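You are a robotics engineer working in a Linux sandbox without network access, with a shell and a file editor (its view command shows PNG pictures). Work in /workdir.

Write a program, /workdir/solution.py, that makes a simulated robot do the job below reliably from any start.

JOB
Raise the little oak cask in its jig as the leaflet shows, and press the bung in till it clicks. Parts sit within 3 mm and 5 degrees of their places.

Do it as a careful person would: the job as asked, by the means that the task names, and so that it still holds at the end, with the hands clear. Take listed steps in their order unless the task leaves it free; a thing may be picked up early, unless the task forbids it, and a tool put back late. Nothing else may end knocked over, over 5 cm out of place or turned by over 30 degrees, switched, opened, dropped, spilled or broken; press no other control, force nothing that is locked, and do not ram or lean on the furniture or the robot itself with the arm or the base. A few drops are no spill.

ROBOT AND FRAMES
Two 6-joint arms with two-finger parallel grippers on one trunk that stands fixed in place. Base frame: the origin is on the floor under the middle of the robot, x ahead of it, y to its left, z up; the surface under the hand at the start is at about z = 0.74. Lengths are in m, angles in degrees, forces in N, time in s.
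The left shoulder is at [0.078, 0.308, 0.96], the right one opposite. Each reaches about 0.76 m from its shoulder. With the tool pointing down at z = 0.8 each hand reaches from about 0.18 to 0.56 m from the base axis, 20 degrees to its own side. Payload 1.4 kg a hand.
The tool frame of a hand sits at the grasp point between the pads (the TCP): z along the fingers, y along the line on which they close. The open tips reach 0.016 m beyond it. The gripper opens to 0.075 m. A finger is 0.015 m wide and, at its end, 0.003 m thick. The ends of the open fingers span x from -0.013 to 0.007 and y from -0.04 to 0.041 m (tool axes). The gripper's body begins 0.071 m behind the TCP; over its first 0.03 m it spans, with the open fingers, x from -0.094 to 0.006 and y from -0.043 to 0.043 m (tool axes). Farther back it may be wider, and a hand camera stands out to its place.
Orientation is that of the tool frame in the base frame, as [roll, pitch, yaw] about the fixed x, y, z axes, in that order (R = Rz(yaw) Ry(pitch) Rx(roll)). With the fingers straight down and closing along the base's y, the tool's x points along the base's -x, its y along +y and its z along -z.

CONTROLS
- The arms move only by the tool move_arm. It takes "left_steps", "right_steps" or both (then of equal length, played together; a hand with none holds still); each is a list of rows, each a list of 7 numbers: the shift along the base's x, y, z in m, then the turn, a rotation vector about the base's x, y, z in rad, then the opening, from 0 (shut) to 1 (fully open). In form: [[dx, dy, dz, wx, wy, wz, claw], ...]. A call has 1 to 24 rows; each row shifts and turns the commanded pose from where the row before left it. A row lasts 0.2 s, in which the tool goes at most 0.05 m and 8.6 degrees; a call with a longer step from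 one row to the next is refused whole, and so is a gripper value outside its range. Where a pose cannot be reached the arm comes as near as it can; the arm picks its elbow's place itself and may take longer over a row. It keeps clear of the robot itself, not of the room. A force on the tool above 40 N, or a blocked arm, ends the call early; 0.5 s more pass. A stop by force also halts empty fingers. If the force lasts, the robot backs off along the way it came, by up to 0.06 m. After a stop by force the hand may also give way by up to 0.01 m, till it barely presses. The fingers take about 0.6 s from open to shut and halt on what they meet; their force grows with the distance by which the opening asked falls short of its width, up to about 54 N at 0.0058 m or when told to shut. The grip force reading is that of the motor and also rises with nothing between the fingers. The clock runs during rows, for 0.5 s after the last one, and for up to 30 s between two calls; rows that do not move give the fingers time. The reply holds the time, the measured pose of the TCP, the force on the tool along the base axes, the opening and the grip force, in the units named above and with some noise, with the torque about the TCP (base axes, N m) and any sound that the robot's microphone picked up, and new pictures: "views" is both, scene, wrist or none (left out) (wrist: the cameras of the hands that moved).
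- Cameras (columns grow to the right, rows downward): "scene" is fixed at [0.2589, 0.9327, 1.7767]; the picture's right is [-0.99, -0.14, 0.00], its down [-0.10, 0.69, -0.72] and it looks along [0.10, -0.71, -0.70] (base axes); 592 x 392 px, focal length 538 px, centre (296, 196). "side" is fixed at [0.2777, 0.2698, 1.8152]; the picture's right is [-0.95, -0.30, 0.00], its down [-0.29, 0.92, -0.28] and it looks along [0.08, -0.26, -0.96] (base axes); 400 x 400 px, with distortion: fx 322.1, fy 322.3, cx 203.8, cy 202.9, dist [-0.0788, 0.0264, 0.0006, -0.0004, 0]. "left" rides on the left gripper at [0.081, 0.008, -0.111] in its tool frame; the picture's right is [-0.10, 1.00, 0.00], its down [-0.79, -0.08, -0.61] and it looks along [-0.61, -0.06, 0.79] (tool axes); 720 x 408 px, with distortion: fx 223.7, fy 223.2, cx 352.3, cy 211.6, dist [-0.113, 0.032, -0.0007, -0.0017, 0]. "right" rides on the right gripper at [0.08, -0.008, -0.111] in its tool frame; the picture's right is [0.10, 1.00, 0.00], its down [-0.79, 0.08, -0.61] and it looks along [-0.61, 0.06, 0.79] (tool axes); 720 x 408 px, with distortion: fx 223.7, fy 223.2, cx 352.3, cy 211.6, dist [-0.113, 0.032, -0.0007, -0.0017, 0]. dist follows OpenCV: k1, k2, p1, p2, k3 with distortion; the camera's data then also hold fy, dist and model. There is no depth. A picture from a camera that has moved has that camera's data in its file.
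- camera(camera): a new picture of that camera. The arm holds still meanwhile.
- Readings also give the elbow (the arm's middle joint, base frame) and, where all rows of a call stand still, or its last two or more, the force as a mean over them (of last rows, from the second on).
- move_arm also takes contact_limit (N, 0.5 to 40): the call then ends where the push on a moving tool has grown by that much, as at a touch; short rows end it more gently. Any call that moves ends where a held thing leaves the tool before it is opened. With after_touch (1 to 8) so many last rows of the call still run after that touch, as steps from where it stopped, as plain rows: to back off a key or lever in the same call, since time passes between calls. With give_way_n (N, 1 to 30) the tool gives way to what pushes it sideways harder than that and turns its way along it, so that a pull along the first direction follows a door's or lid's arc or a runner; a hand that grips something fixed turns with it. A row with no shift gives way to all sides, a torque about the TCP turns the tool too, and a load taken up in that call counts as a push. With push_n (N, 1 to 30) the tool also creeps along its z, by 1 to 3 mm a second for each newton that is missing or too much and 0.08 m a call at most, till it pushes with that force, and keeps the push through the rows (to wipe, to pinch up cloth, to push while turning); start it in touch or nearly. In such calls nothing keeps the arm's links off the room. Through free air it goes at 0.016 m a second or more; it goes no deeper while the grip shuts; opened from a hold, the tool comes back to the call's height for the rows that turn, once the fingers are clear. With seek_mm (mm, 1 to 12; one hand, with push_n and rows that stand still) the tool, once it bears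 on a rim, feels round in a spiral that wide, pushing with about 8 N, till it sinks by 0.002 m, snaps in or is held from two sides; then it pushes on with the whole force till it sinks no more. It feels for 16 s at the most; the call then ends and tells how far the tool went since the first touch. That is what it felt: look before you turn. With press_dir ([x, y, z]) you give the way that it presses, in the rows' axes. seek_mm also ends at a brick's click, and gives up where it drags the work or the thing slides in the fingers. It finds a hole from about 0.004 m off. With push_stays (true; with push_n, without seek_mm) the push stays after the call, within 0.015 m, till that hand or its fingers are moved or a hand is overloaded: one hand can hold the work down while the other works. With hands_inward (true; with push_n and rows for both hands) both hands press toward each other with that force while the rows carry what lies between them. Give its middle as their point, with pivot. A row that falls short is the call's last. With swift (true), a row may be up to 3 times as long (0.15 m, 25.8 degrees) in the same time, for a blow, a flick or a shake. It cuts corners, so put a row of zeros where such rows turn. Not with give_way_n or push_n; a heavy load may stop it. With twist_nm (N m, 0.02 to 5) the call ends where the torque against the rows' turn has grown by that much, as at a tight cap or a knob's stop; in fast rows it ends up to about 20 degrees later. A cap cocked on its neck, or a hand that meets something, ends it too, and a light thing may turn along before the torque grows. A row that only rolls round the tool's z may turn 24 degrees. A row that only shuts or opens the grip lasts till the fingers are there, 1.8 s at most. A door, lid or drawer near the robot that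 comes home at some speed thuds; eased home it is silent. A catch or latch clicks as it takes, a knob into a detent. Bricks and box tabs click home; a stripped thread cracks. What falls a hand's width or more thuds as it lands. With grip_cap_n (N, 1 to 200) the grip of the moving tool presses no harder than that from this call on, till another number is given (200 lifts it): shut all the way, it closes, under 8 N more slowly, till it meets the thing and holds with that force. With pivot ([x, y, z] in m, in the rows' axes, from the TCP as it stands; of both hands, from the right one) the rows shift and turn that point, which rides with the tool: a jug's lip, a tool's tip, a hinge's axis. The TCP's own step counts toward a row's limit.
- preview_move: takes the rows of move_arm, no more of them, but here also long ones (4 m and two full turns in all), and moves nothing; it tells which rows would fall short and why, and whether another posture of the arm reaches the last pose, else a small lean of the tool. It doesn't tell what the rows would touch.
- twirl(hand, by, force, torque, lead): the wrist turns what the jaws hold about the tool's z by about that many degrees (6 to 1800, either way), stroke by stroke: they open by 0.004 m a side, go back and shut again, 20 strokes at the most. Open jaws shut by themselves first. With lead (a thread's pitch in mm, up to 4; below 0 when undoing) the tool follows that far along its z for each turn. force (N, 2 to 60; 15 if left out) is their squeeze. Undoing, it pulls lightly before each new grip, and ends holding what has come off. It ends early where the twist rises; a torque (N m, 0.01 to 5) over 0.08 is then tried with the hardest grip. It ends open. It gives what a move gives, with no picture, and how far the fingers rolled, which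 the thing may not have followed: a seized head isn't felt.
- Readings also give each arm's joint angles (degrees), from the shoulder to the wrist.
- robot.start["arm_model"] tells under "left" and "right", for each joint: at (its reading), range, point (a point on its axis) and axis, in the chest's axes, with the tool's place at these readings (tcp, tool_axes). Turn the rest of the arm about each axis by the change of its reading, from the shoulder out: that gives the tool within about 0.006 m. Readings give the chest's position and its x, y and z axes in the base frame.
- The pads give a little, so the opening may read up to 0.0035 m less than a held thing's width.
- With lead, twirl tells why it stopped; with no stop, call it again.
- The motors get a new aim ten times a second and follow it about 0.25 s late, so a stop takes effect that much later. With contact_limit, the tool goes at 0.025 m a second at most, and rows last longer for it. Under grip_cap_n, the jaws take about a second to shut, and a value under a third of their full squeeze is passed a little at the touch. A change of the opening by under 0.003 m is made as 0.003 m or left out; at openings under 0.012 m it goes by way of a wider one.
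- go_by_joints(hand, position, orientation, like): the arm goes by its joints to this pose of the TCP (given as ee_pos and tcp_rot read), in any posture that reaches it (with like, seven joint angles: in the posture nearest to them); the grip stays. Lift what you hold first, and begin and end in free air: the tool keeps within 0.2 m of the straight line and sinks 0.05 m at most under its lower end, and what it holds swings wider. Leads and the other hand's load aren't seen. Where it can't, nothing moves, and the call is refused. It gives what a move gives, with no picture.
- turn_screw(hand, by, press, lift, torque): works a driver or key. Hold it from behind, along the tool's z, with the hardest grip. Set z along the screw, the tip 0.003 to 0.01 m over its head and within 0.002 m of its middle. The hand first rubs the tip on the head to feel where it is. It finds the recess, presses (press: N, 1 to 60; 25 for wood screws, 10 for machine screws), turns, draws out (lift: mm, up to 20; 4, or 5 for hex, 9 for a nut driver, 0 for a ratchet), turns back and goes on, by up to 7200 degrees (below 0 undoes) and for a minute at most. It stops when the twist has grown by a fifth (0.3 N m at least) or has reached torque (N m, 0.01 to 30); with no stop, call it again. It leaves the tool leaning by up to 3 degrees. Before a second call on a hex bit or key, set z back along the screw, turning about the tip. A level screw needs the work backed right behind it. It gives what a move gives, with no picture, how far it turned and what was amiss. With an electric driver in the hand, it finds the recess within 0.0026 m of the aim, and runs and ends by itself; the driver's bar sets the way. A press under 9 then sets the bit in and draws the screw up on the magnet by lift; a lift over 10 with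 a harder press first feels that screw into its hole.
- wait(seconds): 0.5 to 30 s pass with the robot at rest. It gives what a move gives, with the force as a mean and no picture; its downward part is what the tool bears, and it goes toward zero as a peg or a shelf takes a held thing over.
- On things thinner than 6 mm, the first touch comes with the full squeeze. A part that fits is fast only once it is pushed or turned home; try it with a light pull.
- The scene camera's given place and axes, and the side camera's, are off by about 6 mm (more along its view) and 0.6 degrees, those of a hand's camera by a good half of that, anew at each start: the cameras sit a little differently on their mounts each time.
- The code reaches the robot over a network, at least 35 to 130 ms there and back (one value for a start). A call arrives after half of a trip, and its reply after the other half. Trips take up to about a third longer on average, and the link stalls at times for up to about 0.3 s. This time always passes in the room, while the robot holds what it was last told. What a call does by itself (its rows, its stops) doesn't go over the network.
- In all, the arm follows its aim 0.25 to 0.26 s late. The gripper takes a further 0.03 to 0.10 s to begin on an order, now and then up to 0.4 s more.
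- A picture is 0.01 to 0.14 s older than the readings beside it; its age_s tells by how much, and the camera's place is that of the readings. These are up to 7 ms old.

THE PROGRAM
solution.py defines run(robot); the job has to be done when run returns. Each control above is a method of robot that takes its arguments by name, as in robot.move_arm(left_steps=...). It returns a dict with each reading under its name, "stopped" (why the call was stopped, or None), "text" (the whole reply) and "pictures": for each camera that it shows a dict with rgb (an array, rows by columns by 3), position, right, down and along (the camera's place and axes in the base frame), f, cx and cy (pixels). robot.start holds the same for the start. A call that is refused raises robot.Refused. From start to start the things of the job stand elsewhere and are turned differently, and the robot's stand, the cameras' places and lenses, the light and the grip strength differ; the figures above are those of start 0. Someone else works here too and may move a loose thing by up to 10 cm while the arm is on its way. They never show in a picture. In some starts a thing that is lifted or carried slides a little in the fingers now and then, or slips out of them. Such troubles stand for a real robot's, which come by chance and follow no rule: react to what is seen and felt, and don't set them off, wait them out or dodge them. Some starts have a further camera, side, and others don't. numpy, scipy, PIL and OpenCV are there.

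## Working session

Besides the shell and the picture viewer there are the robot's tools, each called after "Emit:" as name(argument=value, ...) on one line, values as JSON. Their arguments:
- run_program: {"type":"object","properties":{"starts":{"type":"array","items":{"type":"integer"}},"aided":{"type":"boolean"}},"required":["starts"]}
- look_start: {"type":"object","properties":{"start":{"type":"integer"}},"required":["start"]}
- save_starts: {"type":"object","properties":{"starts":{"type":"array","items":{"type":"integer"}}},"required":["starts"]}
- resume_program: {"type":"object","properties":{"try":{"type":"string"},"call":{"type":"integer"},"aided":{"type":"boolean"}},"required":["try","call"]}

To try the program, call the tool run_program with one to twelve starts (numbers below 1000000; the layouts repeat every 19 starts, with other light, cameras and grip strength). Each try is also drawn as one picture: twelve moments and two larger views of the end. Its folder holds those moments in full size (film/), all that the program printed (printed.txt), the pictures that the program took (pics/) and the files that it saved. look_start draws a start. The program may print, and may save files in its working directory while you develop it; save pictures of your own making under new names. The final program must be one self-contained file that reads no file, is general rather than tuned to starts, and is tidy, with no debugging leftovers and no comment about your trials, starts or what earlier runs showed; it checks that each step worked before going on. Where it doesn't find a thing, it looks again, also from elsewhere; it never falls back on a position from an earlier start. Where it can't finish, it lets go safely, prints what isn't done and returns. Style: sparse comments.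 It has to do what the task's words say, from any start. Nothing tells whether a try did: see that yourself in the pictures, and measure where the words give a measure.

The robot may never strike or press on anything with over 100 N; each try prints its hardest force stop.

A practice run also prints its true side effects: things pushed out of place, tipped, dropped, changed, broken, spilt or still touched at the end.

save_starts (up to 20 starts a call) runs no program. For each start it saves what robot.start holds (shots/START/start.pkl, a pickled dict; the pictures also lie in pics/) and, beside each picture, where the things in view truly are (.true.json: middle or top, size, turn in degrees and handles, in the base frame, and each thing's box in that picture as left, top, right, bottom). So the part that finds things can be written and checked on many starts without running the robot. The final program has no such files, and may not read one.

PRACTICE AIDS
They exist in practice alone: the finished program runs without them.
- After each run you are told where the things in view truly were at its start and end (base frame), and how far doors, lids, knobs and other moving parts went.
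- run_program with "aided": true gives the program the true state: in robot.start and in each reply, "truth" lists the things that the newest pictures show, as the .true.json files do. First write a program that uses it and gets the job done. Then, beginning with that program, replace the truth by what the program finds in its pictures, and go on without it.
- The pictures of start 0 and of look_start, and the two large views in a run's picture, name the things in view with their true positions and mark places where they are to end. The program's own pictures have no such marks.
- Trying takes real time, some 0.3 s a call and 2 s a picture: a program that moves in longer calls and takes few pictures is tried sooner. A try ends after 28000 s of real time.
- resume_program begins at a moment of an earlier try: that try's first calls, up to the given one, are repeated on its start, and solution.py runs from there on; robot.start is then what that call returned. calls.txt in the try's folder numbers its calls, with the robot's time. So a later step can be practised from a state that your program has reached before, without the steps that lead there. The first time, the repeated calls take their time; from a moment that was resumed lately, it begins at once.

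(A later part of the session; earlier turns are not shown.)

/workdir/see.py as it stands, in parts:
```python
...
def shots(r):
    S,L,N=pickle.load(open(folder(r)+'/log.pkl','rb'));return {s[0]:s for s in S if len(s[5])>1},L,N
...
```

Emit:
run_program(starts=[17,18,12,14,3,7,11,13,10,8], aided=true)

```text
start 17: the program ran to its end; ended at 177 s after 55 calls; force stops 0; side effects: none; picture: runs/028_start17/film.png
truly, at the start (base frame, m): small hoop middle [0.415, 0.154, 0.748], turned -79.0 degrees; large hoop middle [0.38, -0.252, 0.747], turned -83.0 degrees; large hoop middle [0.405, 0.315, 0.747], turned -106.0 degrees; small hoop middle [0.404, -0.429, 0.748], turned -98.0 degrees; cask bottom middle [0.373, 0.03, 0.757], turned -89.0 degrees; oak stave middle [0.508, 0.092, 0.818], turned -90.0 degrees; oak stave middle [0.508, 0.148, 0.818], turned -90.0 degrees; oak stave middle [0.508, 0.204, 0.818], turned -90.0 degrees; oak stave middle [0.508, 0.26, 0.818], turned -90.0 degrees; oak stave middle [0.508, 0.316, 0.818], turned -90.0 degrees; oak stave middle [0.508, -0.192, 0.818], turned -90.0 degrees; oak stave middle [0.508, -0.248, 0.818], turned -90.0 degrees; oak stave middle [0.508, -0.304, 0.818], turned -90.0 degrees; oak stave middle [0.508, -0.36, 0.818], turned -90.0 degrees; cask head middle [0.423, -0.107, 0.754], turned -81.0 degrees; bung middle [0.554, -0.337, 0.754], turned -82.0 degrees
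truly, at the end (base frame, m): small hoop middle [0.415, 0.154, 0.748], turned -79.0 degrees; large hoop middle [0.38, -0.252, 0.747], turned -83.0 degrees; large hoop middle [0.405, 0.315, 0.747], turned -106.0 degrees; small hoop middle [0.404, -0.429, 0.748], turned -98.0 degrees; cask bottom middle [0.373, 0.03, 0.757], turned -89.0 degrees; oak stave middle [0.508, 0.092, 0.818], turned -90.0 degrees; oak stave middle [0.508, 0.148, 0.818], turned -90.0 degrees; oak stave middle [0.508, 0.204, 0.818], turned -90.0 degrees; oak stave middle [0.508, 0.26, 0.818], turned -90.0 degrees; oak stave middle [0.508, 0.316, 0.818], turned -90.0 degrees; oak stave middle [0.508, -0.192, 0.818], turned -90.0 degrees; oak stave middle [0.508, -0.248, 0.818], turned -90.0 degrees; oak stave middle [0.508, -0.304, 0.818], turned -90.0 degrees; oak stave middle [0.508, -0.36, 0.818], turned -90.0 degrees; cask head middle [0.423, -0.107, 0.754], turned -81.0 degrees; bung middle [0.554, -0.337, 0.754], turned -82.0 degrees
0 Failed('could not find: large hoop, bung')

start 18: the program ran to its end; ended at 1705 s after 998 calls; force stops 1, the hardest at 40 N; side effects: cask bung is still touched; picture: runs/028_start18/film.png
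truly, at the start (base frame, m): small hoop middle [0.399, 0.152, 0.748], turned -85.0 degrees; large hoop middle [0.407, -0.263, 0.747], turned -91.0 degrees; large hoop middle [0.399, 0.323, 0.747], turned -72.0 degrees; small hoop middle [0.406, -0.418, 0.748], turned -65.0 degrees; cask bottom middle [0.431, 0.005, 0.757], turned -78.0 degrees; oak stave middle [0.508, 0.092, 0.818], turned -90.0 degrees; oak stave middle [0.508, 0.148, 0.818], turned -90.0 degrees; oak stave middle [0.508, 0.204, 0.818], turned -90.0 degrees; oak stave middle [0.508, 0.26, 0.818], turned -90.0 degrees; oak stave middle [0.508, 0.316, 0.818], turned -90.0 degrees; oak stave middle [0.508, -0.192, 0.818], turned -90.0 degrees; oak stave middle [0.508, -0.248, 0.818], turned -90.0 degrees; oak stave middle [0.508, -0.304, 0.818], turned -90.0 degrees; oak stave middle [0.508, -0.36, 0.818], turned -90.0 degrees; cask head middle [0.378, -0.119, 0.754], turned -85.0 degrees; bung middle [0.551, -0.473, 0.754], turned -130.0 degrees
truly, at the end (base frame, m): small hoop middle [0.541, -0.049, 0.764], turned -82.0 degrees; large hoop middle [0.541, -0.049, 0.853], turned -81.0 degrees; large hoop middle [0.541, -0.049, 0.799], turned -134.0 degrees; small hoop middle [0.541, -0.048, 0.888], turned -16.0 degrees; cask bottom middle [0.541, -0.05, 0.769], turned -88.0 degrees; oak stave middle [0.503, -0.082, 0.826], turned -49.0 degrees; oak stave middle [0.533, -0.099, 0.826], turned -10.0 degrees; oak stave middle [0.491, -0.047, 0.826], turned -92.0 degrees; oak stave middle [0.567, -0.005, 0.826], turned 149.0 degrees; oak stave middle [0.589, -0.032, 0.826], turned 110.0 degrees; oak stave middle [0.534, 0.002, 0.826], turned -172.0 degrees; oak stave middle [0.503, -0.014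, 0.826], turned -132.0 degrees; oak stave middle [0.567, -0.093, 0.826], turned 30.0 degrees; oak stave middle [0.589, -0.066, 0.826], turned 70.0 degrees; cask head middle [0.535, -0.047, 0.908], turned -86.0 degrees; bung middle [0.536, -0.047, 0.923], turned -76.0 degrees
22 Failed('too many setbacks')

start 12: the program ran to its end; ended at 1410 s after 816 calls; force stops 0; side effects: none; picture: runs/028_start12/film.png
truly, at the start (base frame, m): small hoop middle [0.426, 0.154, 0.748], turned -91.0 degrees; large hoop middle [0.395, -0.259, 0.747], turned -88.0 degrees; large hoop middle [0.385, 0.292, 0.747], turned -100.0 degrees; small hoop middle [0.383, -0.414, 0.748], turned -79.0 degrees; cask bottom middle [0.409, 0.015, 0.757], turned -67.0 degrees; oak stave middle [0.508, 0.092, 0.818], turned -90.0 degrees; oak stave middle [0.508, 0.148, 0.818], turned -90.0 degrees; oak stave middle [0.508, 0.204, 0.818], turned -90.0 degrees; oak stave middle [0.508, 0.26, 0.818], turned -90.0 degrees; oak stave middle [0.508, 0.316, 0.818], turned -90.0 degrees; oak stave middle [0.508, -0.192, 0.818], turned -90.0 degrees; oak stave middle [0.508, -0.248, 0.818], turned -90.0 degrees; oak stave middle [0.508, -0.304, 0.818], turned -90.0 degrees; oak stave middle [0.508, -0.36, 0.818], turned -90.0 degrees; cask head middle [0.383, -0.122, 0.754], turned -90.0 degrees; bung middle [0.595, -0.442, 0.754], turned -89.0 degrees
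truly, at the end (base frame, m): small hoop middle [0.541, -0.05, 0.764], turned -134.0 degrees; large hoop middle [0.542, -0.05, 0.853], turned -68.0 degrees; large hoop middle [0.541, -0.05, 0.799], turned -160.0 degrees; small hoop middle [0.542, -0.05, 0.888], turned -29.0 degrees; cask bottom middle [0.542, -0.05, 0.769], turned -87.0 degrees; oak stave middle [0.491, -0.05, 0.826], turned -90.0 degrees; oak stave middle [0.535, -0.099, 0.826], turned -7.0 degrees; oak stave middle [0.503, -0.083, 0.826], turned -49.0 degrees; oak stave middle [0.566, -0.005, 0.826], turned 151.0 degrees; oak stave middle [0.589, -0.031, 0.826], turned 112.0 degrees; oak stave middle [0.532, 0.0, 0.826], turned -169.0 degrees; oak stave middle [0.503, -0.017, 0.826], turned -130.0 degrees; oak stave middle [0.569, -0.092, 0.826], turned 32.0 degrees; oak stave middle [0.59, -0.065, 0.826], turned 72.0 degrees; cask head middle [0.542, -0.05, 0.903], turned -90.0 degrees; bung middle [0.542, -0.049, 0.917], turned -38.0 degrees

start 14: the program ran to its end; ended at 1389 s after 800 calls; force stops 0; side effects: none; picture: runs/028_start14/film.png
truly, at the start (base frame, m): small hoop middle [0.39, 0.143, 0.748], turned -78.0 degrees; large hoop middle [0.395, -0.261, 0.747], turned -94.0 degrees; large hoop middle [0.387, 0.342, 0.747], turned -92.0 degrees; small hoop middle [0.417, -0.431, 0.748], turned -101.0 degrees; cask bottom middle [0.383, 0.019, 0.757], turned -89.0 degrees; oak stave middle [0.508, 0.092, 0.818], turned -90.0 degrees; oak stave middle [0.508, 0.148, 0.818], turned -90.0 degrees; oak stave middle [0.508, 0.204, 0.818], turned -90.0 degrees; oak stave middle [0.508, 0.26, 0.818], turned -90.0 degrees; oak stave middle [0.508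, 0.316, 0.818], turned -90.0 degrees; oak stave middle [0.508, -0.192, 0.818], turned -90.0 degrees; oak stave middle [0.508, -0.248, 0.818], turned -90.0 degrees; oak stave middle [0.508, -0.304, 0.818], turned -90.0 degrees; oak stave middle [0.508, -0.36, 0.818], turned -90.0 degrees; cask head middle [0.386, -0.094, 0.754], turned -91.0 degrees; bung middle [0.516, -0.446, 0.754], turned -115.0 degrees
truly, at the end (base frame, m): small hoop middle [0.541, -0.05, 0.764], turned -127.0 degrees; large hoop middle [0.541, -0.049, 0.853], turned -105.0 degrees; large hoop middle [0.541, -0.05, 0.799], turned -162.0 degrees; small hoop middle [0.541, -0.049, 0.888], turned -51.0 degrees; cask bottom middle [0.542, -0.05, 0.769], turned -90.0 degrees; oak stave middle [0.503, -0.083, 0.826], turned -48.0 degrees; oak stave middle [0.533, -0.1, 0.826], turned -9.0 degrees; oak stave middle [0.491, -0.051, 0.826], turned -89.0 degrees; oak stave middle [0.567, -0.006, 0.826], turned 149.0 degrees; oak stave middle [0.589, -0.032, 0.826], turned 110.0 degrees; oak stave middle [0.533, 0.001, 0.826], turned -171.0 degrees; oak stave middle [0.503, -0.016, 0.826], turned -131.0 degrees; oak stave middle [0.567, -0.093, 0.826], turned 31.0 degrees; oak stave middle [0.589, -0.067, 0.826], turned 70.0 degrees; cask head middle [0.541, -0.05, 0.903], turned -93.0 degrees; bung middle [0.541, -0.05, 0.918], turned -69.0 degrees

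start 3: the program ran to its end; ended at 1378 s after 801 calls; force stops 0; side effects: none; picture: runs/028_start3/film.png
truly, at the start (base frame, m): small hoop middle [0.41, 0.145, 0.748], turned -92.0 degrees; large hoop middle [0.382, -0.25, 0.747], turned -89.0 degrees; large hoop middle [0.421, 0.335, 0.747], turned -93.0 degrees; small hoop middle [0.382, -0.393, 0.748], turned -103.0 degrees; cask bottom middle [0.402, 0.03, 0.757], turned -89.0 degrees; oak stave middle [0.508, 0.092, 0.818], turned -90.0 degrees; oak stave middle [0.508, 0.148, 0.818], turned -90.0 degrees; oak stave middle [0.508, 0.204, 0.818], turned -90.0 degrees; oak stave middle [0.508, 0.26, 0.818], turned -90.0 degrees; oak stave middle [0.508, 0.316, 0.818], turned -90.0 degrees; oak stave middle [0.508, -0.192, 0.818], turned -90.0 degrees; oak stave middle [0.508, -0.248, 0.818], turned -90.0 degrees; oak stave middle [0.508, -0.304, 0.818], turned -90.0 degrees; oak stave middle [0.508, -0.36, 0.818], turned -90.0 degrees; cask head middle [0.401, -0.101, 0.754], turned -94.0 degrees; bung middle [0.591, -0.471, 0.754], turned -57.0 degrees
truly, at the end (base frame, m): small hoop middle [0.542, -0.05, 0.764], turned -78.0 degrees; large hoop middle [0.542, -0.05, 0.853], turned -73.0 degrees; large hoop middle [0.542, -0.05, 0.799], turned -146.0 degrees; small hoop middle [0.542, -0.05, 0.888], turned -57.0 degrees; oak stave middle [0.491, -0.049, 0.826], turned -91.0 degrees; oak stave middle [0.503, -0.082, 0.826], turned -50.0 degrees; oak stave middle [0.534, -0.1, 0.826], turned -9.0 degrees; oak stave middle [0.568, -0.006, 0.826], turned 149.0 degrees; oak stave middle [0.59, -0.032, 0.826], turned 110.0 degrees; oak stave middle [0.534, 0.001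, 0.826], turned -171.0 degrees; oak stave middle [0.504, -0.016, 0.826], turned -131.0 degrees; oak stave middle [0.568, -0.094, 0.826], turned 31.0 degrees; oak stave middle [0.59, -0.067, 0.826], turned 70.0 degrees; cask head middle [0.543, -0.049, 0.903], turned -98.0 degrees; bung middle [0.543, -0.049, 0.917], turned -18.0 degrees; long post middle [0.466, -0.695, 0.809], turned -90.0 degrees

start 7: the program ran to its end; ended at 1585 s after 969 calls; force stops 0; side effects: stave is still touched; picture: runs/028_start7/film.png
truly, at the start (base frame, m): small hoop middle [0.416, 0.178, 0.748], turned -89.0 degrees; large hoop middle [0.373, -0.261, 0.747], turned -90.0 degrees; large hoop middle [0.395, 0.323, 0.747], turned -90.0 degrees; small hoop middle [0.385, -0.417, 0.748], turned -70.0 degrees; cask bottom middle [0.437, 0.06, 0.757], turned -94.0 degrees; oak stave middle [0.508, 0.092, 0.818], turned -90.0 degrees; oak stave middle [0.508, 0.148, 0.818], turned -90.0 degrees; oak stave middle [0.508, 0.204, 0.818], turned -90.0 degrees; oak stave middle [0.508, 0.26, 0.818], turned -90.0 degrees; oak stave middle [0.508, 0.316, 0.818], turned -90.0 degrees; oak stave middle [0.508, -0.192, 0.818], turned -90.0 degrees; oak stave middle [0.508, -0.248, 0.818], turned -90.0 degrees; oak stave middle [0.508, -0.304, 0.818], turned -90.0 degrees; oak stave middle [0.508, -0.36, 0.818], turned -90.0 degrees; cask head middle [0.424, -0.12, 0.754], turned -90.0 degrees; bung middle [0.523, -0.454, 0.754], turned -72.0 degrees
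truly, at the end (base frame, m): small hoop middle [0.541, -0.051, 0.764], turned -88.0 degrees; large hoop middle [0.373, -0.261, 0.747], turned -90.0 degrees; large hoop middle [0.541, -0.051, 0.799], turned -148.0 degrees; small hoop middle [0.385, -0.417, 0.748], turned -70.0 degrees; cask bottom middle [0.542, -0.051, 0.771], turned -89.0 degrees; oak stave middle [0.566, -0.006, 0.826], turned 151.0 degrees; oak stave middle [0.489, -0.052, 0.844], turned -89.0 degrees; oak stave middle [0.534, -0.101, 0.826], turned -7.0 degrees; oak stave middle [0.534, -0.056, 0.819], turned -54.0 degrees; oak stave middle [0.589, -0.033, 0.826], turned 110.0 degrees; oak stave middle [0.532, -0.001, 0.826], turned -170.0 degrees; oak stave middle [0.502, -0.018, 0.826], turned -130.0 degrees; oak stave middle [0.567, -0.094, 0.826], turned 32.0 degrees; oak stave middle [0.589, -0.067, 0.826], turned 71.0 degrees; cask head middle [0.424, -0.12, 0.754], turned -90.0 degrees; bung middle [0.523, -0.454, 0.754], turned -72.0 degrees
15 Failed('too many setbacks')

start 11: the program ran to its end; ended at 1340 s after 734 calls; force stops 0; side effects: none; picture: runs/028_start11/film.png
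truly, at the start (base frame, m): small hoop middle [0.369, 0.142, 0.748], turned -88.0 degrees; large hoop middle [0.41, -0.251, 0.747], turned -97.0 degrees; large hoop middle [0.397, 0.298, 0.747], turned -88.0 degrees; small hoop middle [0.409, -0.425, 0.748], turned -109.0 degrees; cask bottom middle [0.429, 0.014, 0.757], turned -99.0 degrees; oak stave middle [0.508, 0.092, 0.818], turned -90.0 degrees; oak stave middle [0.508, 0.148, 0.818], turned -90.0 degrees; oak stave middle [0.508, 0.204, 0.818], turned -90.0 degrees; oak stave middle [0.508, 0.26, 0.818], turned -90.0 degrees; oak stave middle [0.508, 0.316, 0.818], turned -90.0 degrees; oak stave middle [0.508, -0.192, 0.818], turned -90.0 degrees; oak stave middle [0.508, -0.248, 0.818], turned -90.0 degrees; oak stave middle [0.508, -0.304, 0.818], turned -90.0 degrees; oak stave middle [0.508, -0.36, 0.818], turned -90.0 degrees; cask head middle [0.391, -0.11, 0.754], turned -93.0 degrees; bung middle [0.563, -0.369, 0.754], turned -70.0 degrees
truly, at the end (base frame, m): small hoop middle [0.542, -0.05, 0.764], turned -79.0 degrees; large hoop middle [0.541, -0.05, 0.853], turned -80.0 degrees; large hoop middle [0.542, -0.05, 0.799], turned -148.0 degrees; small hoop middle [0.541, -0.05, 0.888], turned -53.0 degrees; cask bottom middle [0.541, -0.05, 0.769], turned -88.0 degrees; oak stave middle [0.49, -0.05, 0.826], turned -90.0 degrees; oak stave middle [0.503, -0.083, 0.826], turned -49.0 degrees; oak stave middle [0.534, -0.1, 0.826], turned -9.0 degrees; oak stave middle [0.567, -0.006, 0.826], turned 150.0 degrees; oak stave middle [0.589, -0.032, 0.826], turned 110.0 degrees; oak stave middle [0.533, 0.0, 0.826], turned -170.0 degrees; oak stave middle [0.503, -0.017, 0.826], turned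 -131.0 degrees; oak stave middle [0.568, -0.093, 0.826], turned 31.0 degrees; oak stave middle [0.59, -0.066, 0.826], turned 70.0 degrees; cask head middle [0.542, -0.05, 0.903], turned -97.0 degrees; bung middle [0.542, -0.05, 0.917], turned -30.0 degrees

start 13: the program ran to its end; ended at 1509 s after 848 calls; force stops 0; side effects: none; picture: runs/028_start13/film.png
truly, at the start (base frame, m): small hoop middle [0.393, 0.171, 0.748], turned -95.0 degrees; large hoop middle [0.406, -0.252, 0.747], turned -97.0 degrees; large hoop middle [0.388, 0.315, 0.747], turned -79.0 degrees; small hoop middle [0.411, -0.451, 0.748], turned -111.0 degrees; cask bottom middle [0.424, 0.036, 0.757], turned -115.0 degrees; oak stave middle [0.508, 0.092, 0.818], turned -90.0 degrees; oak stave middle [0.508, 0.148, 0.818], turned -90.0 degrees; oak stave middle [0.508, 0.204, 0.818], turned -90.0 degrees; oak stave middle [0.508, 0.26, 0.818], turned -90.0 degrees; oak stave middle [0.508, 0.316, 0.818], turned -90.0 degrees; oak stave middle [0.508, -0.192, 0.818], turned -90.0 degrees; oak stave middle [0.508, -0.248, 0.818], turned -90.0 degrees; oak stave middle [0.508, -0.304, 0.818], turned -90.0 degrees; oak stave middle [0.508, -0.36, 0.818], turned -90.0 degrees; cask head middle [0.378, -0.108, 0.754], turned -84.0 degrees; bung middle [0.541, -0.464, 0.754], turned -92.0 degrees
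truly, at the end (base frame, m): small hoop middle [0.542, -0.05, 0.764], turned -136.0 degrees; large hoop middle [0.542, -0.051, 0.853], turned -76.0 degrees; large hoop middle [0.542, -0.05, 0.799], turned -130.0 degrees; small hoop middle [0.542, -0.051, 0.888], turned -69.0 degrees; cask bottom middle [0.541, -0.051, 0.769], turned -89.0 degrees; oak stave middle [0.503, -0.084, 0.826], turned -49.0 degrees; oak stave middle [0.533, -0.101, 0.826], turned -10.0 degrees; oak stave middle [0.491, -0.052, 0.826], turned -89.0 degrees; oak stave middle [0.567, -0.006, 0.826], turned 151.0 degrees; oak stave middle [0.59, -0.032, 0.826], turned 111.0 degrees; oak stave middle [0.533, -0.001, 0.826], turned -170.0 degrees; oak stave middle [0.503, -0.018, 0.826], turned -130.0 degrees; oak stave middle [0.569, -0.093, 0.826], turned 31.0 degrees; oak stave middle [0.59, -0.067, 0.826], turned 71.0 degrees; cask head middle [0.542, -0.049, 0.903], turned -84.0 degrees; bung middle [0.542, -0.049, 0.917], turned -44.0 degrees

start 10: the program ran to its end; ended at 1483 s after 850 calls; force stops 0; side effects: none; picture: runs/028_start10/film.png
truly, at the start (base frame, m): small hoop middle [0.386, 0.148, 0.748], turned -88.0 degrees; large hoop middle [0.378, -0.252, 0.747], turned -90.0 degrees; large hoop middle [0.406, 0.324, 0.747], turned -78.0 degrees; small hoop middle [0.402, -0.388, 0.748], turned -89.0 degrees; cask bottom middle [0.418, 0.031, 0.757], turned -90.0 degrees; oak stave middle [0.508, 0.092, 0.818], turned -90.0 degrees; oak stave middle [0.508, 0.148, 0.818], turned -90.0 degrees; oak stave middle [0.508, 0.204, 0.818], turned -90.0 degrees; oak stave middle [0.508, 0.26, 0.818], turned -90.0 degrees; oak stave middle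 [0.508, 0.316, 0.818], turned -90.0 degrees; oak stave middle [0.508, -0.192, 0.818], turned -90.0 degrees; oak stave middle [0.508, -0.248, 0.818], turned -90.0 degrees; oak stave middle [0.508, -0.304, 0.818], turned -90.0 degrees; oak stave middle [0.508, -0.36, 0.818], turned -90.0 degrees; cask head middle [0.377, -0.104, 0.754], turned -84.0 degrees; bung middle [0.521, -0.416, 0.754], turned -96.0 degrees
truly, at the end (base frame, m): small hoop middle [0.541, -0.049, 0.764], turned -73.0 degrees; large hoop middle [0.541, -0.05, 0.853], turned -78.0 degrees; large hoop middle [0.541, -0.05, 0.799], turned -147.0 degrees; small hoop middle [0.541, -0.05, 0.888], turned -49.0 degrees; cask bottom middle [0.541, -0.05, 0.769], turned -84.0 degrees; oak stave middle [0.491, -0.049, 0.826], turned -91.0 degrees; oak stave middle [0.504, -0.084, 0.826], turned -47.0 degrees; oak stave middle [0.535, -0.1, 0.826], turned -7.0 degrees; oak stave middle [0.566, -0.005, 0.826], turned 151.0 degrees; oak stave middle [0.589, -0.031, 0.826], turned 111.0 degrees; oak stave middle [0.502, -0.016, 0.826], turned -131.0 degrees; oak stave middle [0.532, 0.001, 0.826], turned -170.0 degrees; oak stave middle [0.569, -0.093, 0.826], turned 32.0 degrees; oak stave middle [0.59, -0.066, 0.826], turned 72.0 degrees; cask head middle [0.542, -0.05, 0.903], turned -93.0 degrees; bung middle [0.543, -0.05, 0.917], turned -7.0 degrees

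start 8: the program ran to its end; ended at 1614 s after 923 calls; force stops 0; side effects: none; picture: runs/028_start8/film.png
truly, at the start (base frame, m): small hoop middle [0.398, 0.167, 0.748], turned -97.0 degrees; large hoop middle [0.394, -0.239, 0.747], turned -94.0 degrees; large hoop middle [0.395, 0.339, 0.747], turned -96.0 degrees; small hoop middle [0.404, -0.379, 0.748], turned -89.0 degrees; cask bottom middle [0.436, 0.021, 0.757], turned -85.0 degrees; oak stave middle [0.508, 0.092, 0.818], turned -90.0 degrees; oak stave middle [0.508, 0.148, 0.818], turned -90.0 degrees; oak stave middle [0.508, 0.204, 0.818], turned -90.0 degrees; oak stave middle [0.508, 0.26, 0.818], turned -90.0 degrees; oak stave middle [0.508, 0.316, 0.818], turned -90.0 degrees; oak stave middle [0.508, -0.192, 0.818], turned -90.0 degrees; oak stave middle [0.508, -0.248, 0.818], turned -90.0 degrees; oak stave middle [0.508, -0.304, 0.818], turned -90.0 degrees; oak stave middle [0.508, -0.36, 0.818], turned -90.0 degrees; cask head middle [0.396, -0.101, 0.754], turned -82.0 degrees; bung middle [0.521, -0.479, 0.754], turned -76.0 degrees
truly, at the end (base frame, m): small hoop middle [0.541, -0.05, 0.764], turned -98.0 degrees; large hoop middle [0.541, -0.05, 0.853], turned -95.0 degrees; large hoop middle [0.541, -0.05, 0.799], turned -157.0 degrees; small hoop middle [0.541, -0.05, 0.888], turned -59.0 degrees; cask bottom middle [0.541, -0.051, 0.769], turned -86.0 degrees; oak stave middle [0.567, -0.005, 0.826], turned 150.0 degrees; oak stave middle [0.49, -0.049, 0.826], turned -91.0 degrees; oak stave middle [0.534, -0.1, 0.826], turned -8.0 degrees; oak stave middle [0.503, -0.083, 0.826], turned -49.0 degrees; oak stave middle [0.589, -0.032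, 0.826], turned 110.0 degrees; oak stave middle [0.503, -0.017, 0.826], turned -131.0 degrees; oak stave middle [0.533, 0.0, 0.826], turned -170.0 degrees; oak stave middle [0.568, -0.093, 0.826], turned 31.0 degrees; oak stave middle [0.589, -0.066, 0.826], turned 70.0 degrees; cask head middle [0.54, -0.05, 0.903], turned -82.0 degrees; bung middle [0.54, -0.05, 0.917], turned -21.0 degrees
```

```bash
cd /workdir; cp -r src src_old5; for r in runs/028_*; do echo == $r; grep -E "setback|dropped|jam|FAIL|touch|examined" $r/notes.txt | cut -c1-170; done
```

```text
== runs/028_start10
435 setback stopped in row 7 (right hand): the held thing left the tool; the commanded pose is now the measured one
437 dropped stave [ 512.3 -256.4  772.3] [ 510.7 -256.2  747.8]
== runs/028_start11
== runs/028_start12
360 setback stopped in row 7 (left hand): the held thing left the tool; the commanded pose is now the measured one
362 dropped stave [506.3 149.6 773.5] [503.3 148.9 748.2]
== runs/028_start13
474 setback stopped in row 6 (left hand): the held thing left the tool; the commanded pose is now the measured one
476 dropped stave [516.4 207.2 774.2] [510.8 206.7 747.9]
== runs/028_start14
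63 setback it has been moved
== runs/028_start17
55 FAIL Failed('could not find: large hoop, bung') [('survey', 1208)]
== runs/028_start18
827 setback a pose was out of reach
829 dropped bung [524.5 -49.3 884.7] [ 546.1 -466.1  740.2]
832 examined bung 1 44 [-0.3 -2.   2.1] 2.311
846 setback a pose was out of reach
861 setback the fingers do not get to their place
878 setback the fingers do not get to their place
893 setback the fingers do not get to their place
908 setback the fingers do not get to their place
923 setback the fingers do not get to their place
928 setback stopped in row 3 (right hand): the force on the tool passed its limit at 40 N (the readings are from after the stop); the commanded pose is now the measured o
965 setback it is not in the fingers as it should be
967 dropped bung [529.1 -47.  904.6] [533.4 -44.4 904.1]
970 examined bung 0.9524 42 [-0.2 -1.6  2.3] 0.804
998 setback it is not in the fingers as it should be
998 FAIL Failed('too many setbacks') [('attempt', 1743)]
== runs/028_start3
149 setback stopped in row 7 (left hand): the held thing left the tool; the commanded pose is now the measured one
151 dropped stave [509.8 316.9 772.8] [507.2 315.  748. ]
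== runs/028_start7
557 setback the stave does not go into the groove
601 setback the stave does not go into the groove
648 setback the stave does not go into the groove
696 setback the stave does not go into the groove
744 setback the stave does not go into the groove
791 setback the stave does not go into the groove
838 setback the stave does not go into the groove
880 setback the stave does not go into the groove
928 setback the stave does not go into the groove
969 setback the stave does not go into the groove
969 FAIL Failed('too many setbacks') [('attempt', 1743)]
== runs/028_start8
92 setback it has been moved
614 setback stopped in row 8 (right hand): the held thing left the tool; the commanded pose is now the measured one
616 dropped large hoop [ 389.6 -243.   760.3] [ 389.8 -243.4  740.1]
632 jam False [  4.3  -0.3 -17.8   0.1  -0.    0.7]
636 setback it is jammed, or barely in the fingers
646 setback stopped in row 7 (right hand): the held thing left the tool; the commanded pose is now the measured one
648 dropped large hoop [ 380.7 -235.7  758.8] [ 381.1 -236.8  740.5]
666 setback stopped in row 5 (right hand): the held thing left the tool; the commanded pose is now the measured one
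668 dropped large hoop [ 390.7 -196.9  811.6] [ 372.6 -239.3  740.2]
732 jam False [  1.1   0.3 -17.6  -0.1  -0.1  -1.5]
736 setback it is jammed, or barely in the fingers
749 setback stopped in row 7 (right hand): the held thing left the tool; the commanded pose is now the measured one
751 dropped small hoop [ 398.8 -382.7  758.1] [ 398.9 -382.1  740. ]
```

View /workdir/runs/028_start12/film.png

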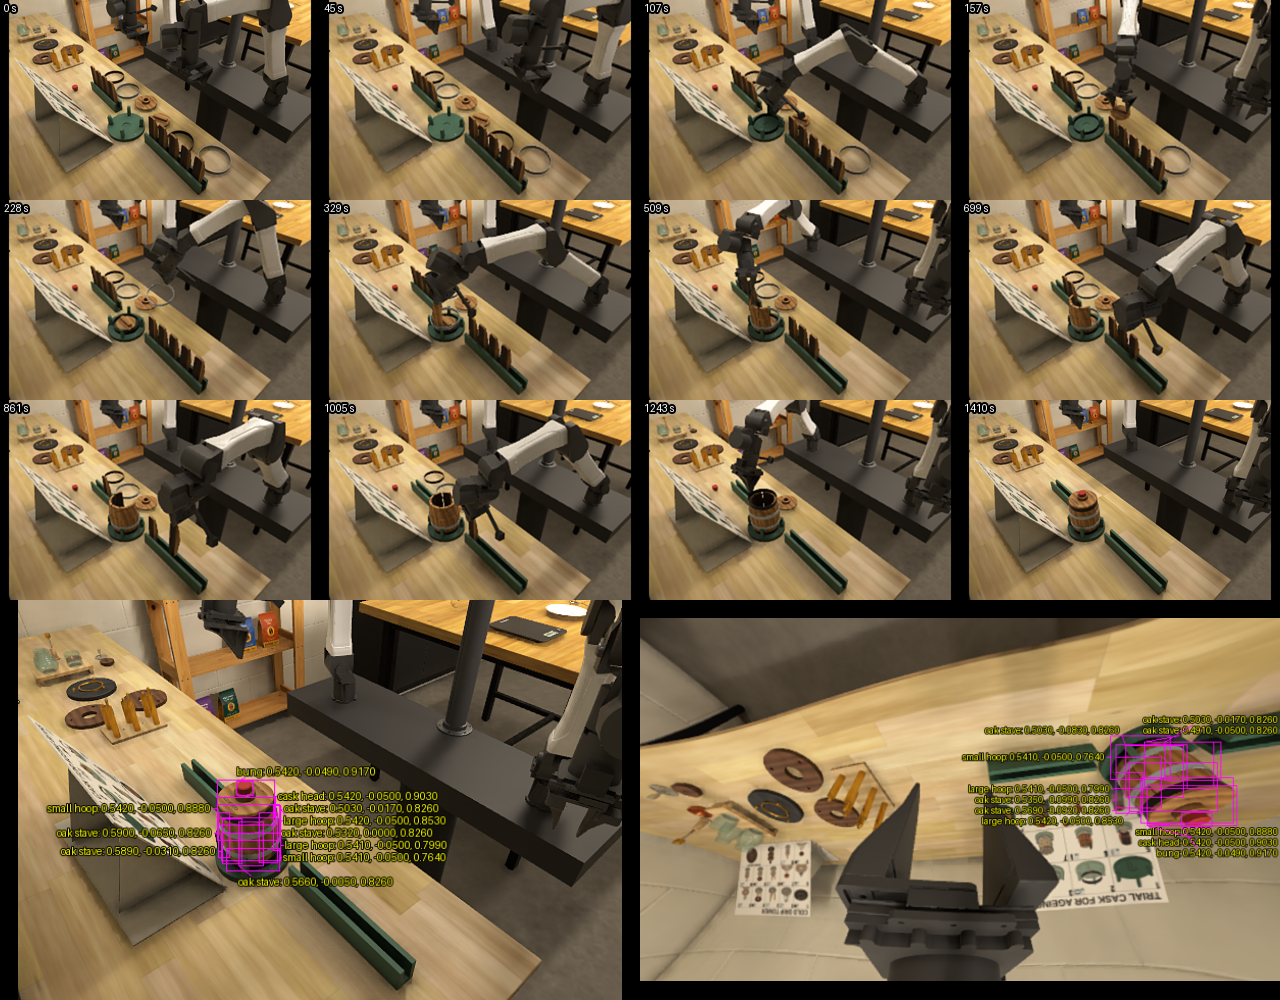

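```bash
cd /workdir; export OMP_NUM_THREADS=1; cat runs/028_start17/notes.txt; python3 - <<'E'
from see import *
S,L,N=shots('028_start17');print(list(S))
for n,s in S.items(): print(n,s[1],[(t[0],(t[1][:2,3]*1000).round().tolist(),round(t[2],2),t[3]) for t in s[5] if t[0]!='stave'])
E
ls runs/028_start17/pics | grep -v json | tr '\n' ' '
```

```text
0 STEP 0 () 1
55 FAIL Failed('could not find: large hoop, bung') [('survey', 1208)]
[3, 5, 7, 9, 11, 13, 16, 18, 20, 23, 25, 27, 30, 32, 34, 36, 38, 40, 43, 45, 47, 50, 52, 54]
3 right [('jig', [542.0, -50.0], np.float64(0.98), 142), ('head', [422.0, -107.0], np.float64(0.73), 141), ('bottom', [373.0, 32.0], np.float64(0.96), 98), ('bung', [547.0, -191.0], np.float64(0.29), 17)]
5 right [('jig', [538.0, -51.0], np.float64(1.0), 118), ('head', [419.0, -109.0], np.float64(0.85), 122), ('bottom', [369.0, 29.0], np.float64(0.82), 109), ('small hoop', [399.0, -428.0], np.float64(1.0), 124), ('large hoop', [376.0, -252.0], np.float64(0.94), 78), ('bung', [545.0, -256.0], np.float64(0.31), 17)]
7 right [('jig', [538.0, -53.0], np.float64(0.97), 155), ('head', [419.0, -110.0], np.float64(0.66), 118), ('bottom', [370.0, 29.0], np.float64(0.7), 197), ('small hoop', [399.0, -429.0], np.float64(1.0), 111), ('large hoop', [375.0, -253.0], np.float64(0.91), 116), ('short rack', [505.0, -278.0], np.float64(0.98), 182)]
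9 left [('jig', [537.0, -53.0], np.float64(0.99), 144), ('head', [418.0, -110.0], np.float64(0.74), 95), ('bottom', [369.0, 29.0], np.float64(0.93), 71), ('small hoop', [397.0, -429.0], np.float64(0.99), 109), ('large hoop', [374.0, -253.0], np.float64(0.6), 119), ('short rack', [504.0, -279.0], np.float64(0.76), 35), ('long rack', [508.0, 202.0], np.float64(0.99), 244), ('small hoop', [413.0, 152.0], np.float64(0.98), 126)]
11 left [('jig', [536.0, -53.0], np.float64(0.94), 128), ('head', [417.0, -110.0], np.float64(0.69), 88), ('bottom', [367.0, 28.0], np.float64(0.92), 98), ('small hoop', [398.0, -430.0], np.float64(0.99), 143), ('large hoop', [374.0, -254.0], np.float64(0.55), 139), ('short rack', [504.0, -279.0], np.float64(0.83), 106), ('long rack', [506.0, 202.0], np.float64(0.97), 203), ('small hoop', [410.0, 152.0], np.float64(1.0), 105), ('large hoop', [401.0, 314.0], np.float64(0.96), 107)]
13 left [('jig', [535.0, -53.0], np.float64(0.99), 128), ('head', [416.0, -110.0], np.float64(0.59), 100), ('bottom', [367.0, 28.0], np.float64(0.86), 116), ('small hoop', [398.0, -430.0], np.float64(0.88), 8), ('large hoop', [373.0, -254.0], np.float64(0.7), 170), ('short rack', [503.0, -279.0], np.float64(0.93), 137), ('long rack', [505.0, 202.0], np.float64(0.98), 184), ('small hoop', [410.0, 152.0], np.float64(1.0), 114), ('large hoop', [400.0, 314.0], np.float64(0.91), 84), ('bung', [543.0, 233.0], 0.0, 0)]
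16 right [('jig', [535.0, -52.0], np.float64(0.99), 177), ('head', [416.0, -110.0], np.float64(0.56), 154), ('bottom', [366.0, 28.0], np.float64(0.92), 97), ('small hoop', [397.0, -429.0], 0.0, 0), ('large hoop', [373.0, -253.0], 0.0, 0), ('short rack', [503.0, -278.0], np.float64(1.0), 122), ('long rack', [505.0, 203.0], np.float64(0.98), 120), ('small hoop', [409.0, 153.0], np.float64(1.0), 114), ('large hoop', [399.0, 314.0], np.float64(0.99), 113)]
18 right [('jig', [535.0, -52.0], np.float64(1.0), 98), ('head', [416.0, -110.0], np.float64(0.86), 144), ('bottom', [366.0, 28.0], np.float64(0.8), 105), ('small hoop', [398.0, -429.0], np.float64(1.0), 98), ('large hoop', [373.0, -253.0], np.float64(0.86), 108), ('short rack', [503.0, -278.0], np.float64(0.97), 214), ('long rack', [504.0, 203.0], np.float64(0.97), 117), ('small hoop', [409.0, 153.0], np.float64(1.0), 139), ('large hoop', [399.0, 314.0], np.float64(0.99), 154), ('bung', [544.0, -103.0], 0.0, 1)]
20 right [('jig', [535.0, -52.0], np.float64(0.99), 112), ('head', [416.0, -110.0], np.float64(0.66), 111), ('bottom', [366.0, 28.0], np.float64(0.76), 145), ('small hoop', [398.0, -429.0], np.float64(0.99), 116), ('large hoop', [373.0, -253.0], np.float64(0.92), 132), ('short rack', [503.0, -278.0], np.float64(0.99), 167), ('long rack', [504.0, 203.0], np.float64(0.98), 153), ('small hoop', [409.0, 153.0], np.float64(1.0), 184), ('large hoop', [399.0, 314.0], 0.0, 0)]
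23 left [('jig', [535.0, -52.0], np.float64(0.94), 173), ('head', [416.0, -110.0], np.float64(0.67), 136), ('bottom', [366.0, 28.0], np.float64(0.83), 60), ('small hoop', [397.0, -429.0], np.float64(0.99), 132), ('short rack', [503.0, -278.0], np.float64(0.78), 119), ('long rack', [504.0, 202.0], np.float64(0.99), 275), ('small hoop', [409.0, 152.0], np.float64(0.93), 83), ('large hoop', [399.0, 314.0], 0.0, 0), ('bung', [606.0, 76.0], 0.0, 2)]
25 left [('jig', [534.0, -52.0], np.float64(0.95), 233), ('head', [416.0, -110.0], np.float64(0.59), 199), ('bottom', [366.0, 28.0], np.float64(0.96), 80), ('small hoop', [397.0, -429.0], 0.0, 0), ('short rack', [503.0, -278.0], np.float64(0.91), 162), ('long rack', [504.0, 202.0], np.float64(0.95), 245), ('small hoop', [409.0, 152.0], np.float64(0.91), 137), ('large hoop', [399.0, 314.0], np.float64(0.88), 142), ('large hoop', [328.0, 225.0], np.float64(0.45), 48)]
27 left [('jig', [534.0, -52.0], np.float64(0.94), 264), ('head', [416.0, -110.0], 0.0, 0), ('bottom', [366.0, 28.0], 0.0, 0), ('small hoop', [397.0, -429.0], 0.0, 0), ('short rack', [503.0, -278.0], 0.0, 0), ('long rack', [504.0, 202.0], np.float64(0.95), 241), ('small hoop', [409.0, 152.0], np.float64(1.0), 90), ('large hoop', [399.0, 314.0], np.float64(0.84), 64)]
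30 right [('jig', [534.0, -52.0], np.float64(0.99), 130), ('head', [416.0, -110.0], np.float64(0.78), 116), ('bottom', [366.0, 28.0], np.float64(0.97), 95), ('small hoop', [398.0, -429.0], np.float64(1.0), 188), ('short rack', [503.0, -278.0], np.float64(1.0), 170), ('long rack', [504.0, 203.0], np.float64(0.98), 109), ('small hoop', [409.0, 152.0], np.float64(1.0), 109), ('large hoop', [399.0, 314.0], np.float64(0.98), 125), ('bung', [547.0, 107.0], 0.0, 2)]
32 right [('jig', [534.0, -52.0], np.float64(0.98), 153), ('head', [416.0, -110.0], np.float64(0.79), 120), ('bottom', [366.0, 29.0], np.float64(0.87), 138), ('small hoop', [398.0, -429.0], np.float64(1.0), 107), ('short rack', [503.0, -278.0], np.float64(0.97), 139), ('long rack', [504.0, 203.0], np.float64(0.99), 226), ('small hoop', [409.0, 153.0], np.float64(1.0), 186), ('large hoop', [399.0, 314.0], np.float64(0.97), 72), ('large hoop', [373.0, -253.0], np.float64(0.97), 82), ('bung', [541.0, -185.0], 0.0, 0)]
34 right [('jig', [535.0, -52.0], np.float64(0.99), 232), ('head', [416.0, -110.0], np.float64(0.6), 153), ('bottom', [366.0, 29.0], np.float64(0.88), 19), ('small hoop', [398.0, -429.0], np.float64(1.0), 104), ('short rack', [503.0, -278.0], np.float64(0.97), 181), ('long rack', [504.0, 203.0], np.float64(0.98), 77), ('small hoop', [409.0, 153.0], 0.0, 0), ('large hoop', [399.0, 314.0], 0.0, 0), ('large hoop', [373.0, -253.0], np.float64(0.94), 121), ('bung', [548.0, -339.0], 0.0, 4)]
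36 left [('jig', [534.0, -52.0], np.float64(0.94), 121), ('head', [416.0, -109.0], np.float64(0.73), 82), ('bottom', [366.0, 29.0], np.float64(0.92), 93), ('small hoop', [398.0, -429.0], np.float64(0.99), 41), ('short rack', [503.0, -278.0], np.float64(0.89), 56), ('long rack', [504.0, 203.0], np.float64(0.97), 283), ('small hoop', [409.0, 153.0], np.float64(0.99), 124), ('large hoop', [399.0, 314.0], np.float64(0.96), 79), ('large hoop', [373.0, -253.0], np.float64(0.64), 61), ('bung', [543.0, 67.0], 0.0, 0)]
38 left [('jig', [534.0, -52.0], np.float64(0.97), 89), ('head', [416.0, -109.0], np.float64(0.77), 48), ('bottom', [366.0, 29.0], np.float64(0.95), 87), ('small hoop', [398.0, -429.0], np.float64(0.99), 71), ('short rack', [503.0, -278.0], 0.0, 2), ('long rack', [504.0, 203.0], np.float64(0.97), 189), ('small hoop', [409.0, 153.0], np.float64(1.0), 108), ('large hoop', [399.0, 314.0], np.float64(0.93), 106), ('large hoop', [373.0, -253.0], np.float64(0.61), 105), ('bung', [544.0, 175.0], 0.0, 1)]
40 left [('jig', [534.0, -52.0], np.float64(0.87), 55), ('head', [416.0, -109.0], np.float64(0.66), 60), ('bottom', [366.0, 29.0], np.float64(0.85), 80), ('small hoop', [398.0, -429.0], np.float64(0.95), 96), ('short rack', [503.0, -278.0], np.float64(0.75), 64), ('long rack', [504.0, 203.0], np.float64(0.96), 128), ('small hoop', [409.0, 153.0], np.float64(0.99), 90), ('large hoop', [399.0, 314.0], np.float64(0.95), 91), ('bung', [662.0, 198.0], 0.0, 1)]
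43 right [('jig', [534.0, -52.0], np.float64(0.99), 189), ('head', [416.0, -109.0], np.float64(0.54), 118), ('bottom', [366.0, 29.0], np.float64(0.93), 113), ('small hoop', [398.0, -429.0], 0.0, 0), ('short rack', [503.0, -278.0], np.float64(0.99), 217), ('long rack', [504.0, 203.0], np.float64(0.97), 151), ('small hoop', [409.0, 153.0], np.float64(1.0), 143), ('large hoop', [399.0, 314.0], np.float64(0.99), 158)]
45 right [('jig', [534.0, -52.0], np.float64(0.99), 203), ('head', [416.0, -109.0], np.float64(0.56), 105), ('bottom', [366.0, 29.0], np.float64(0.93), 14), ('small hoop', [398.0, -429.0], np.float64(1.0), 10), ('short rack', [503.0, -278.0], np.float64(0.98), 230), ('long rack', [504.0, 203.0], np.float64(0.97), 204), ('small hoop', [409.0, 153.0], np.float64(1.0), 130), ('large hoop', [399.0, 314.0], 0.0, 0)]
47 right [('jig', [534.0, -52.0], np.float64(0.98), 242), ('head', [416.0, -109.0], np.float64(0.73), 23), ('bottom', [366.0, 29.0], 0.0, 0), ('small hoop', [398.0, -429.0], np.float64(1.0), 44), ('short rack', [503.0, -278.0], np.float64(0.99), 237), ('long rack', [504.0, 203.0], 0.0, 1), ('small hoop', [409.0, 153.0], 0.0, 0), ('large hoop', [399.0, 314.0], 0.0, 0)]
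50 left [('jig', [534.0, -52.0], np.float64(0.95), 209), ('head', [416.0, -109.0], np.float64(0.69), 136), ('bottom', [366.0, 29.0], np.float64(1.0), 25), ('small hoop', [398.0, -429.0], np.float64(1.0), 132), ('short rack', [503.0, -278.0], np.float64(0.81), 111), ('long rack', [504.0, 203.0], np.float64(0.91), 128), ('small hoop', [409.0, 153.0], 0.0, 0), ('large hoop', [399.0, 314.0], 0.0, 0)]
52 left [('jig', [534.0, -52.0], np.float64(0.94), 180), ('head', [416.0, -109.0], np.float64(0.52), 167), ('bottom', [366.0, 29.0], np.float64(0.92), 36), ('small hoop', [398.0, -429.0], np.float64(0.99), 48), ('short rack', [503.0, -277.0], np.float64(0.79), 134), ('long rack', [504.0, 203.0], np.float64(0.96), 276), ('small hoop', [409.0, 153.0], np.float64(0.94), 72), ('large hoop', [399.0, 314.0], 0.0, 0)]
54 left [('jig', [534.0, -52.0], np.float64(0.9), 221), ('head', [416.0, -109.0], np.float64(0.56), 97), ('bottom', [366.0, 29.0], np.float64(1.0), 11), ('small hoop', [398.0, -429.0], 0.0, 0), ('short rack', [503.0, -278.0], np.float64(0.81), 69), ('long rack', [504.0, 203.0], np.float64(0.96), 253), ('small hoop', [409.0, 153.0], np.float64(0.96), 86), ('large hoop', [399.0, 314.0], np.float64(0.72), 51)]
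000_left.png 000_right.png 000_scene.png 000_side.png 004_right.png 007_right.png 010_right.png 013_left.png 016_left.png 019_left.png 023_right.png 026_right.png 030_right.png 034_left.png 037_left.png 040_left.png 044_right.png 047_right.png 050_right.png 053_left.png 055_left.png 058_left.png 062_right.png 065_right.png 067_right.png 071_left.png 074_left.png 076_left.png 
```

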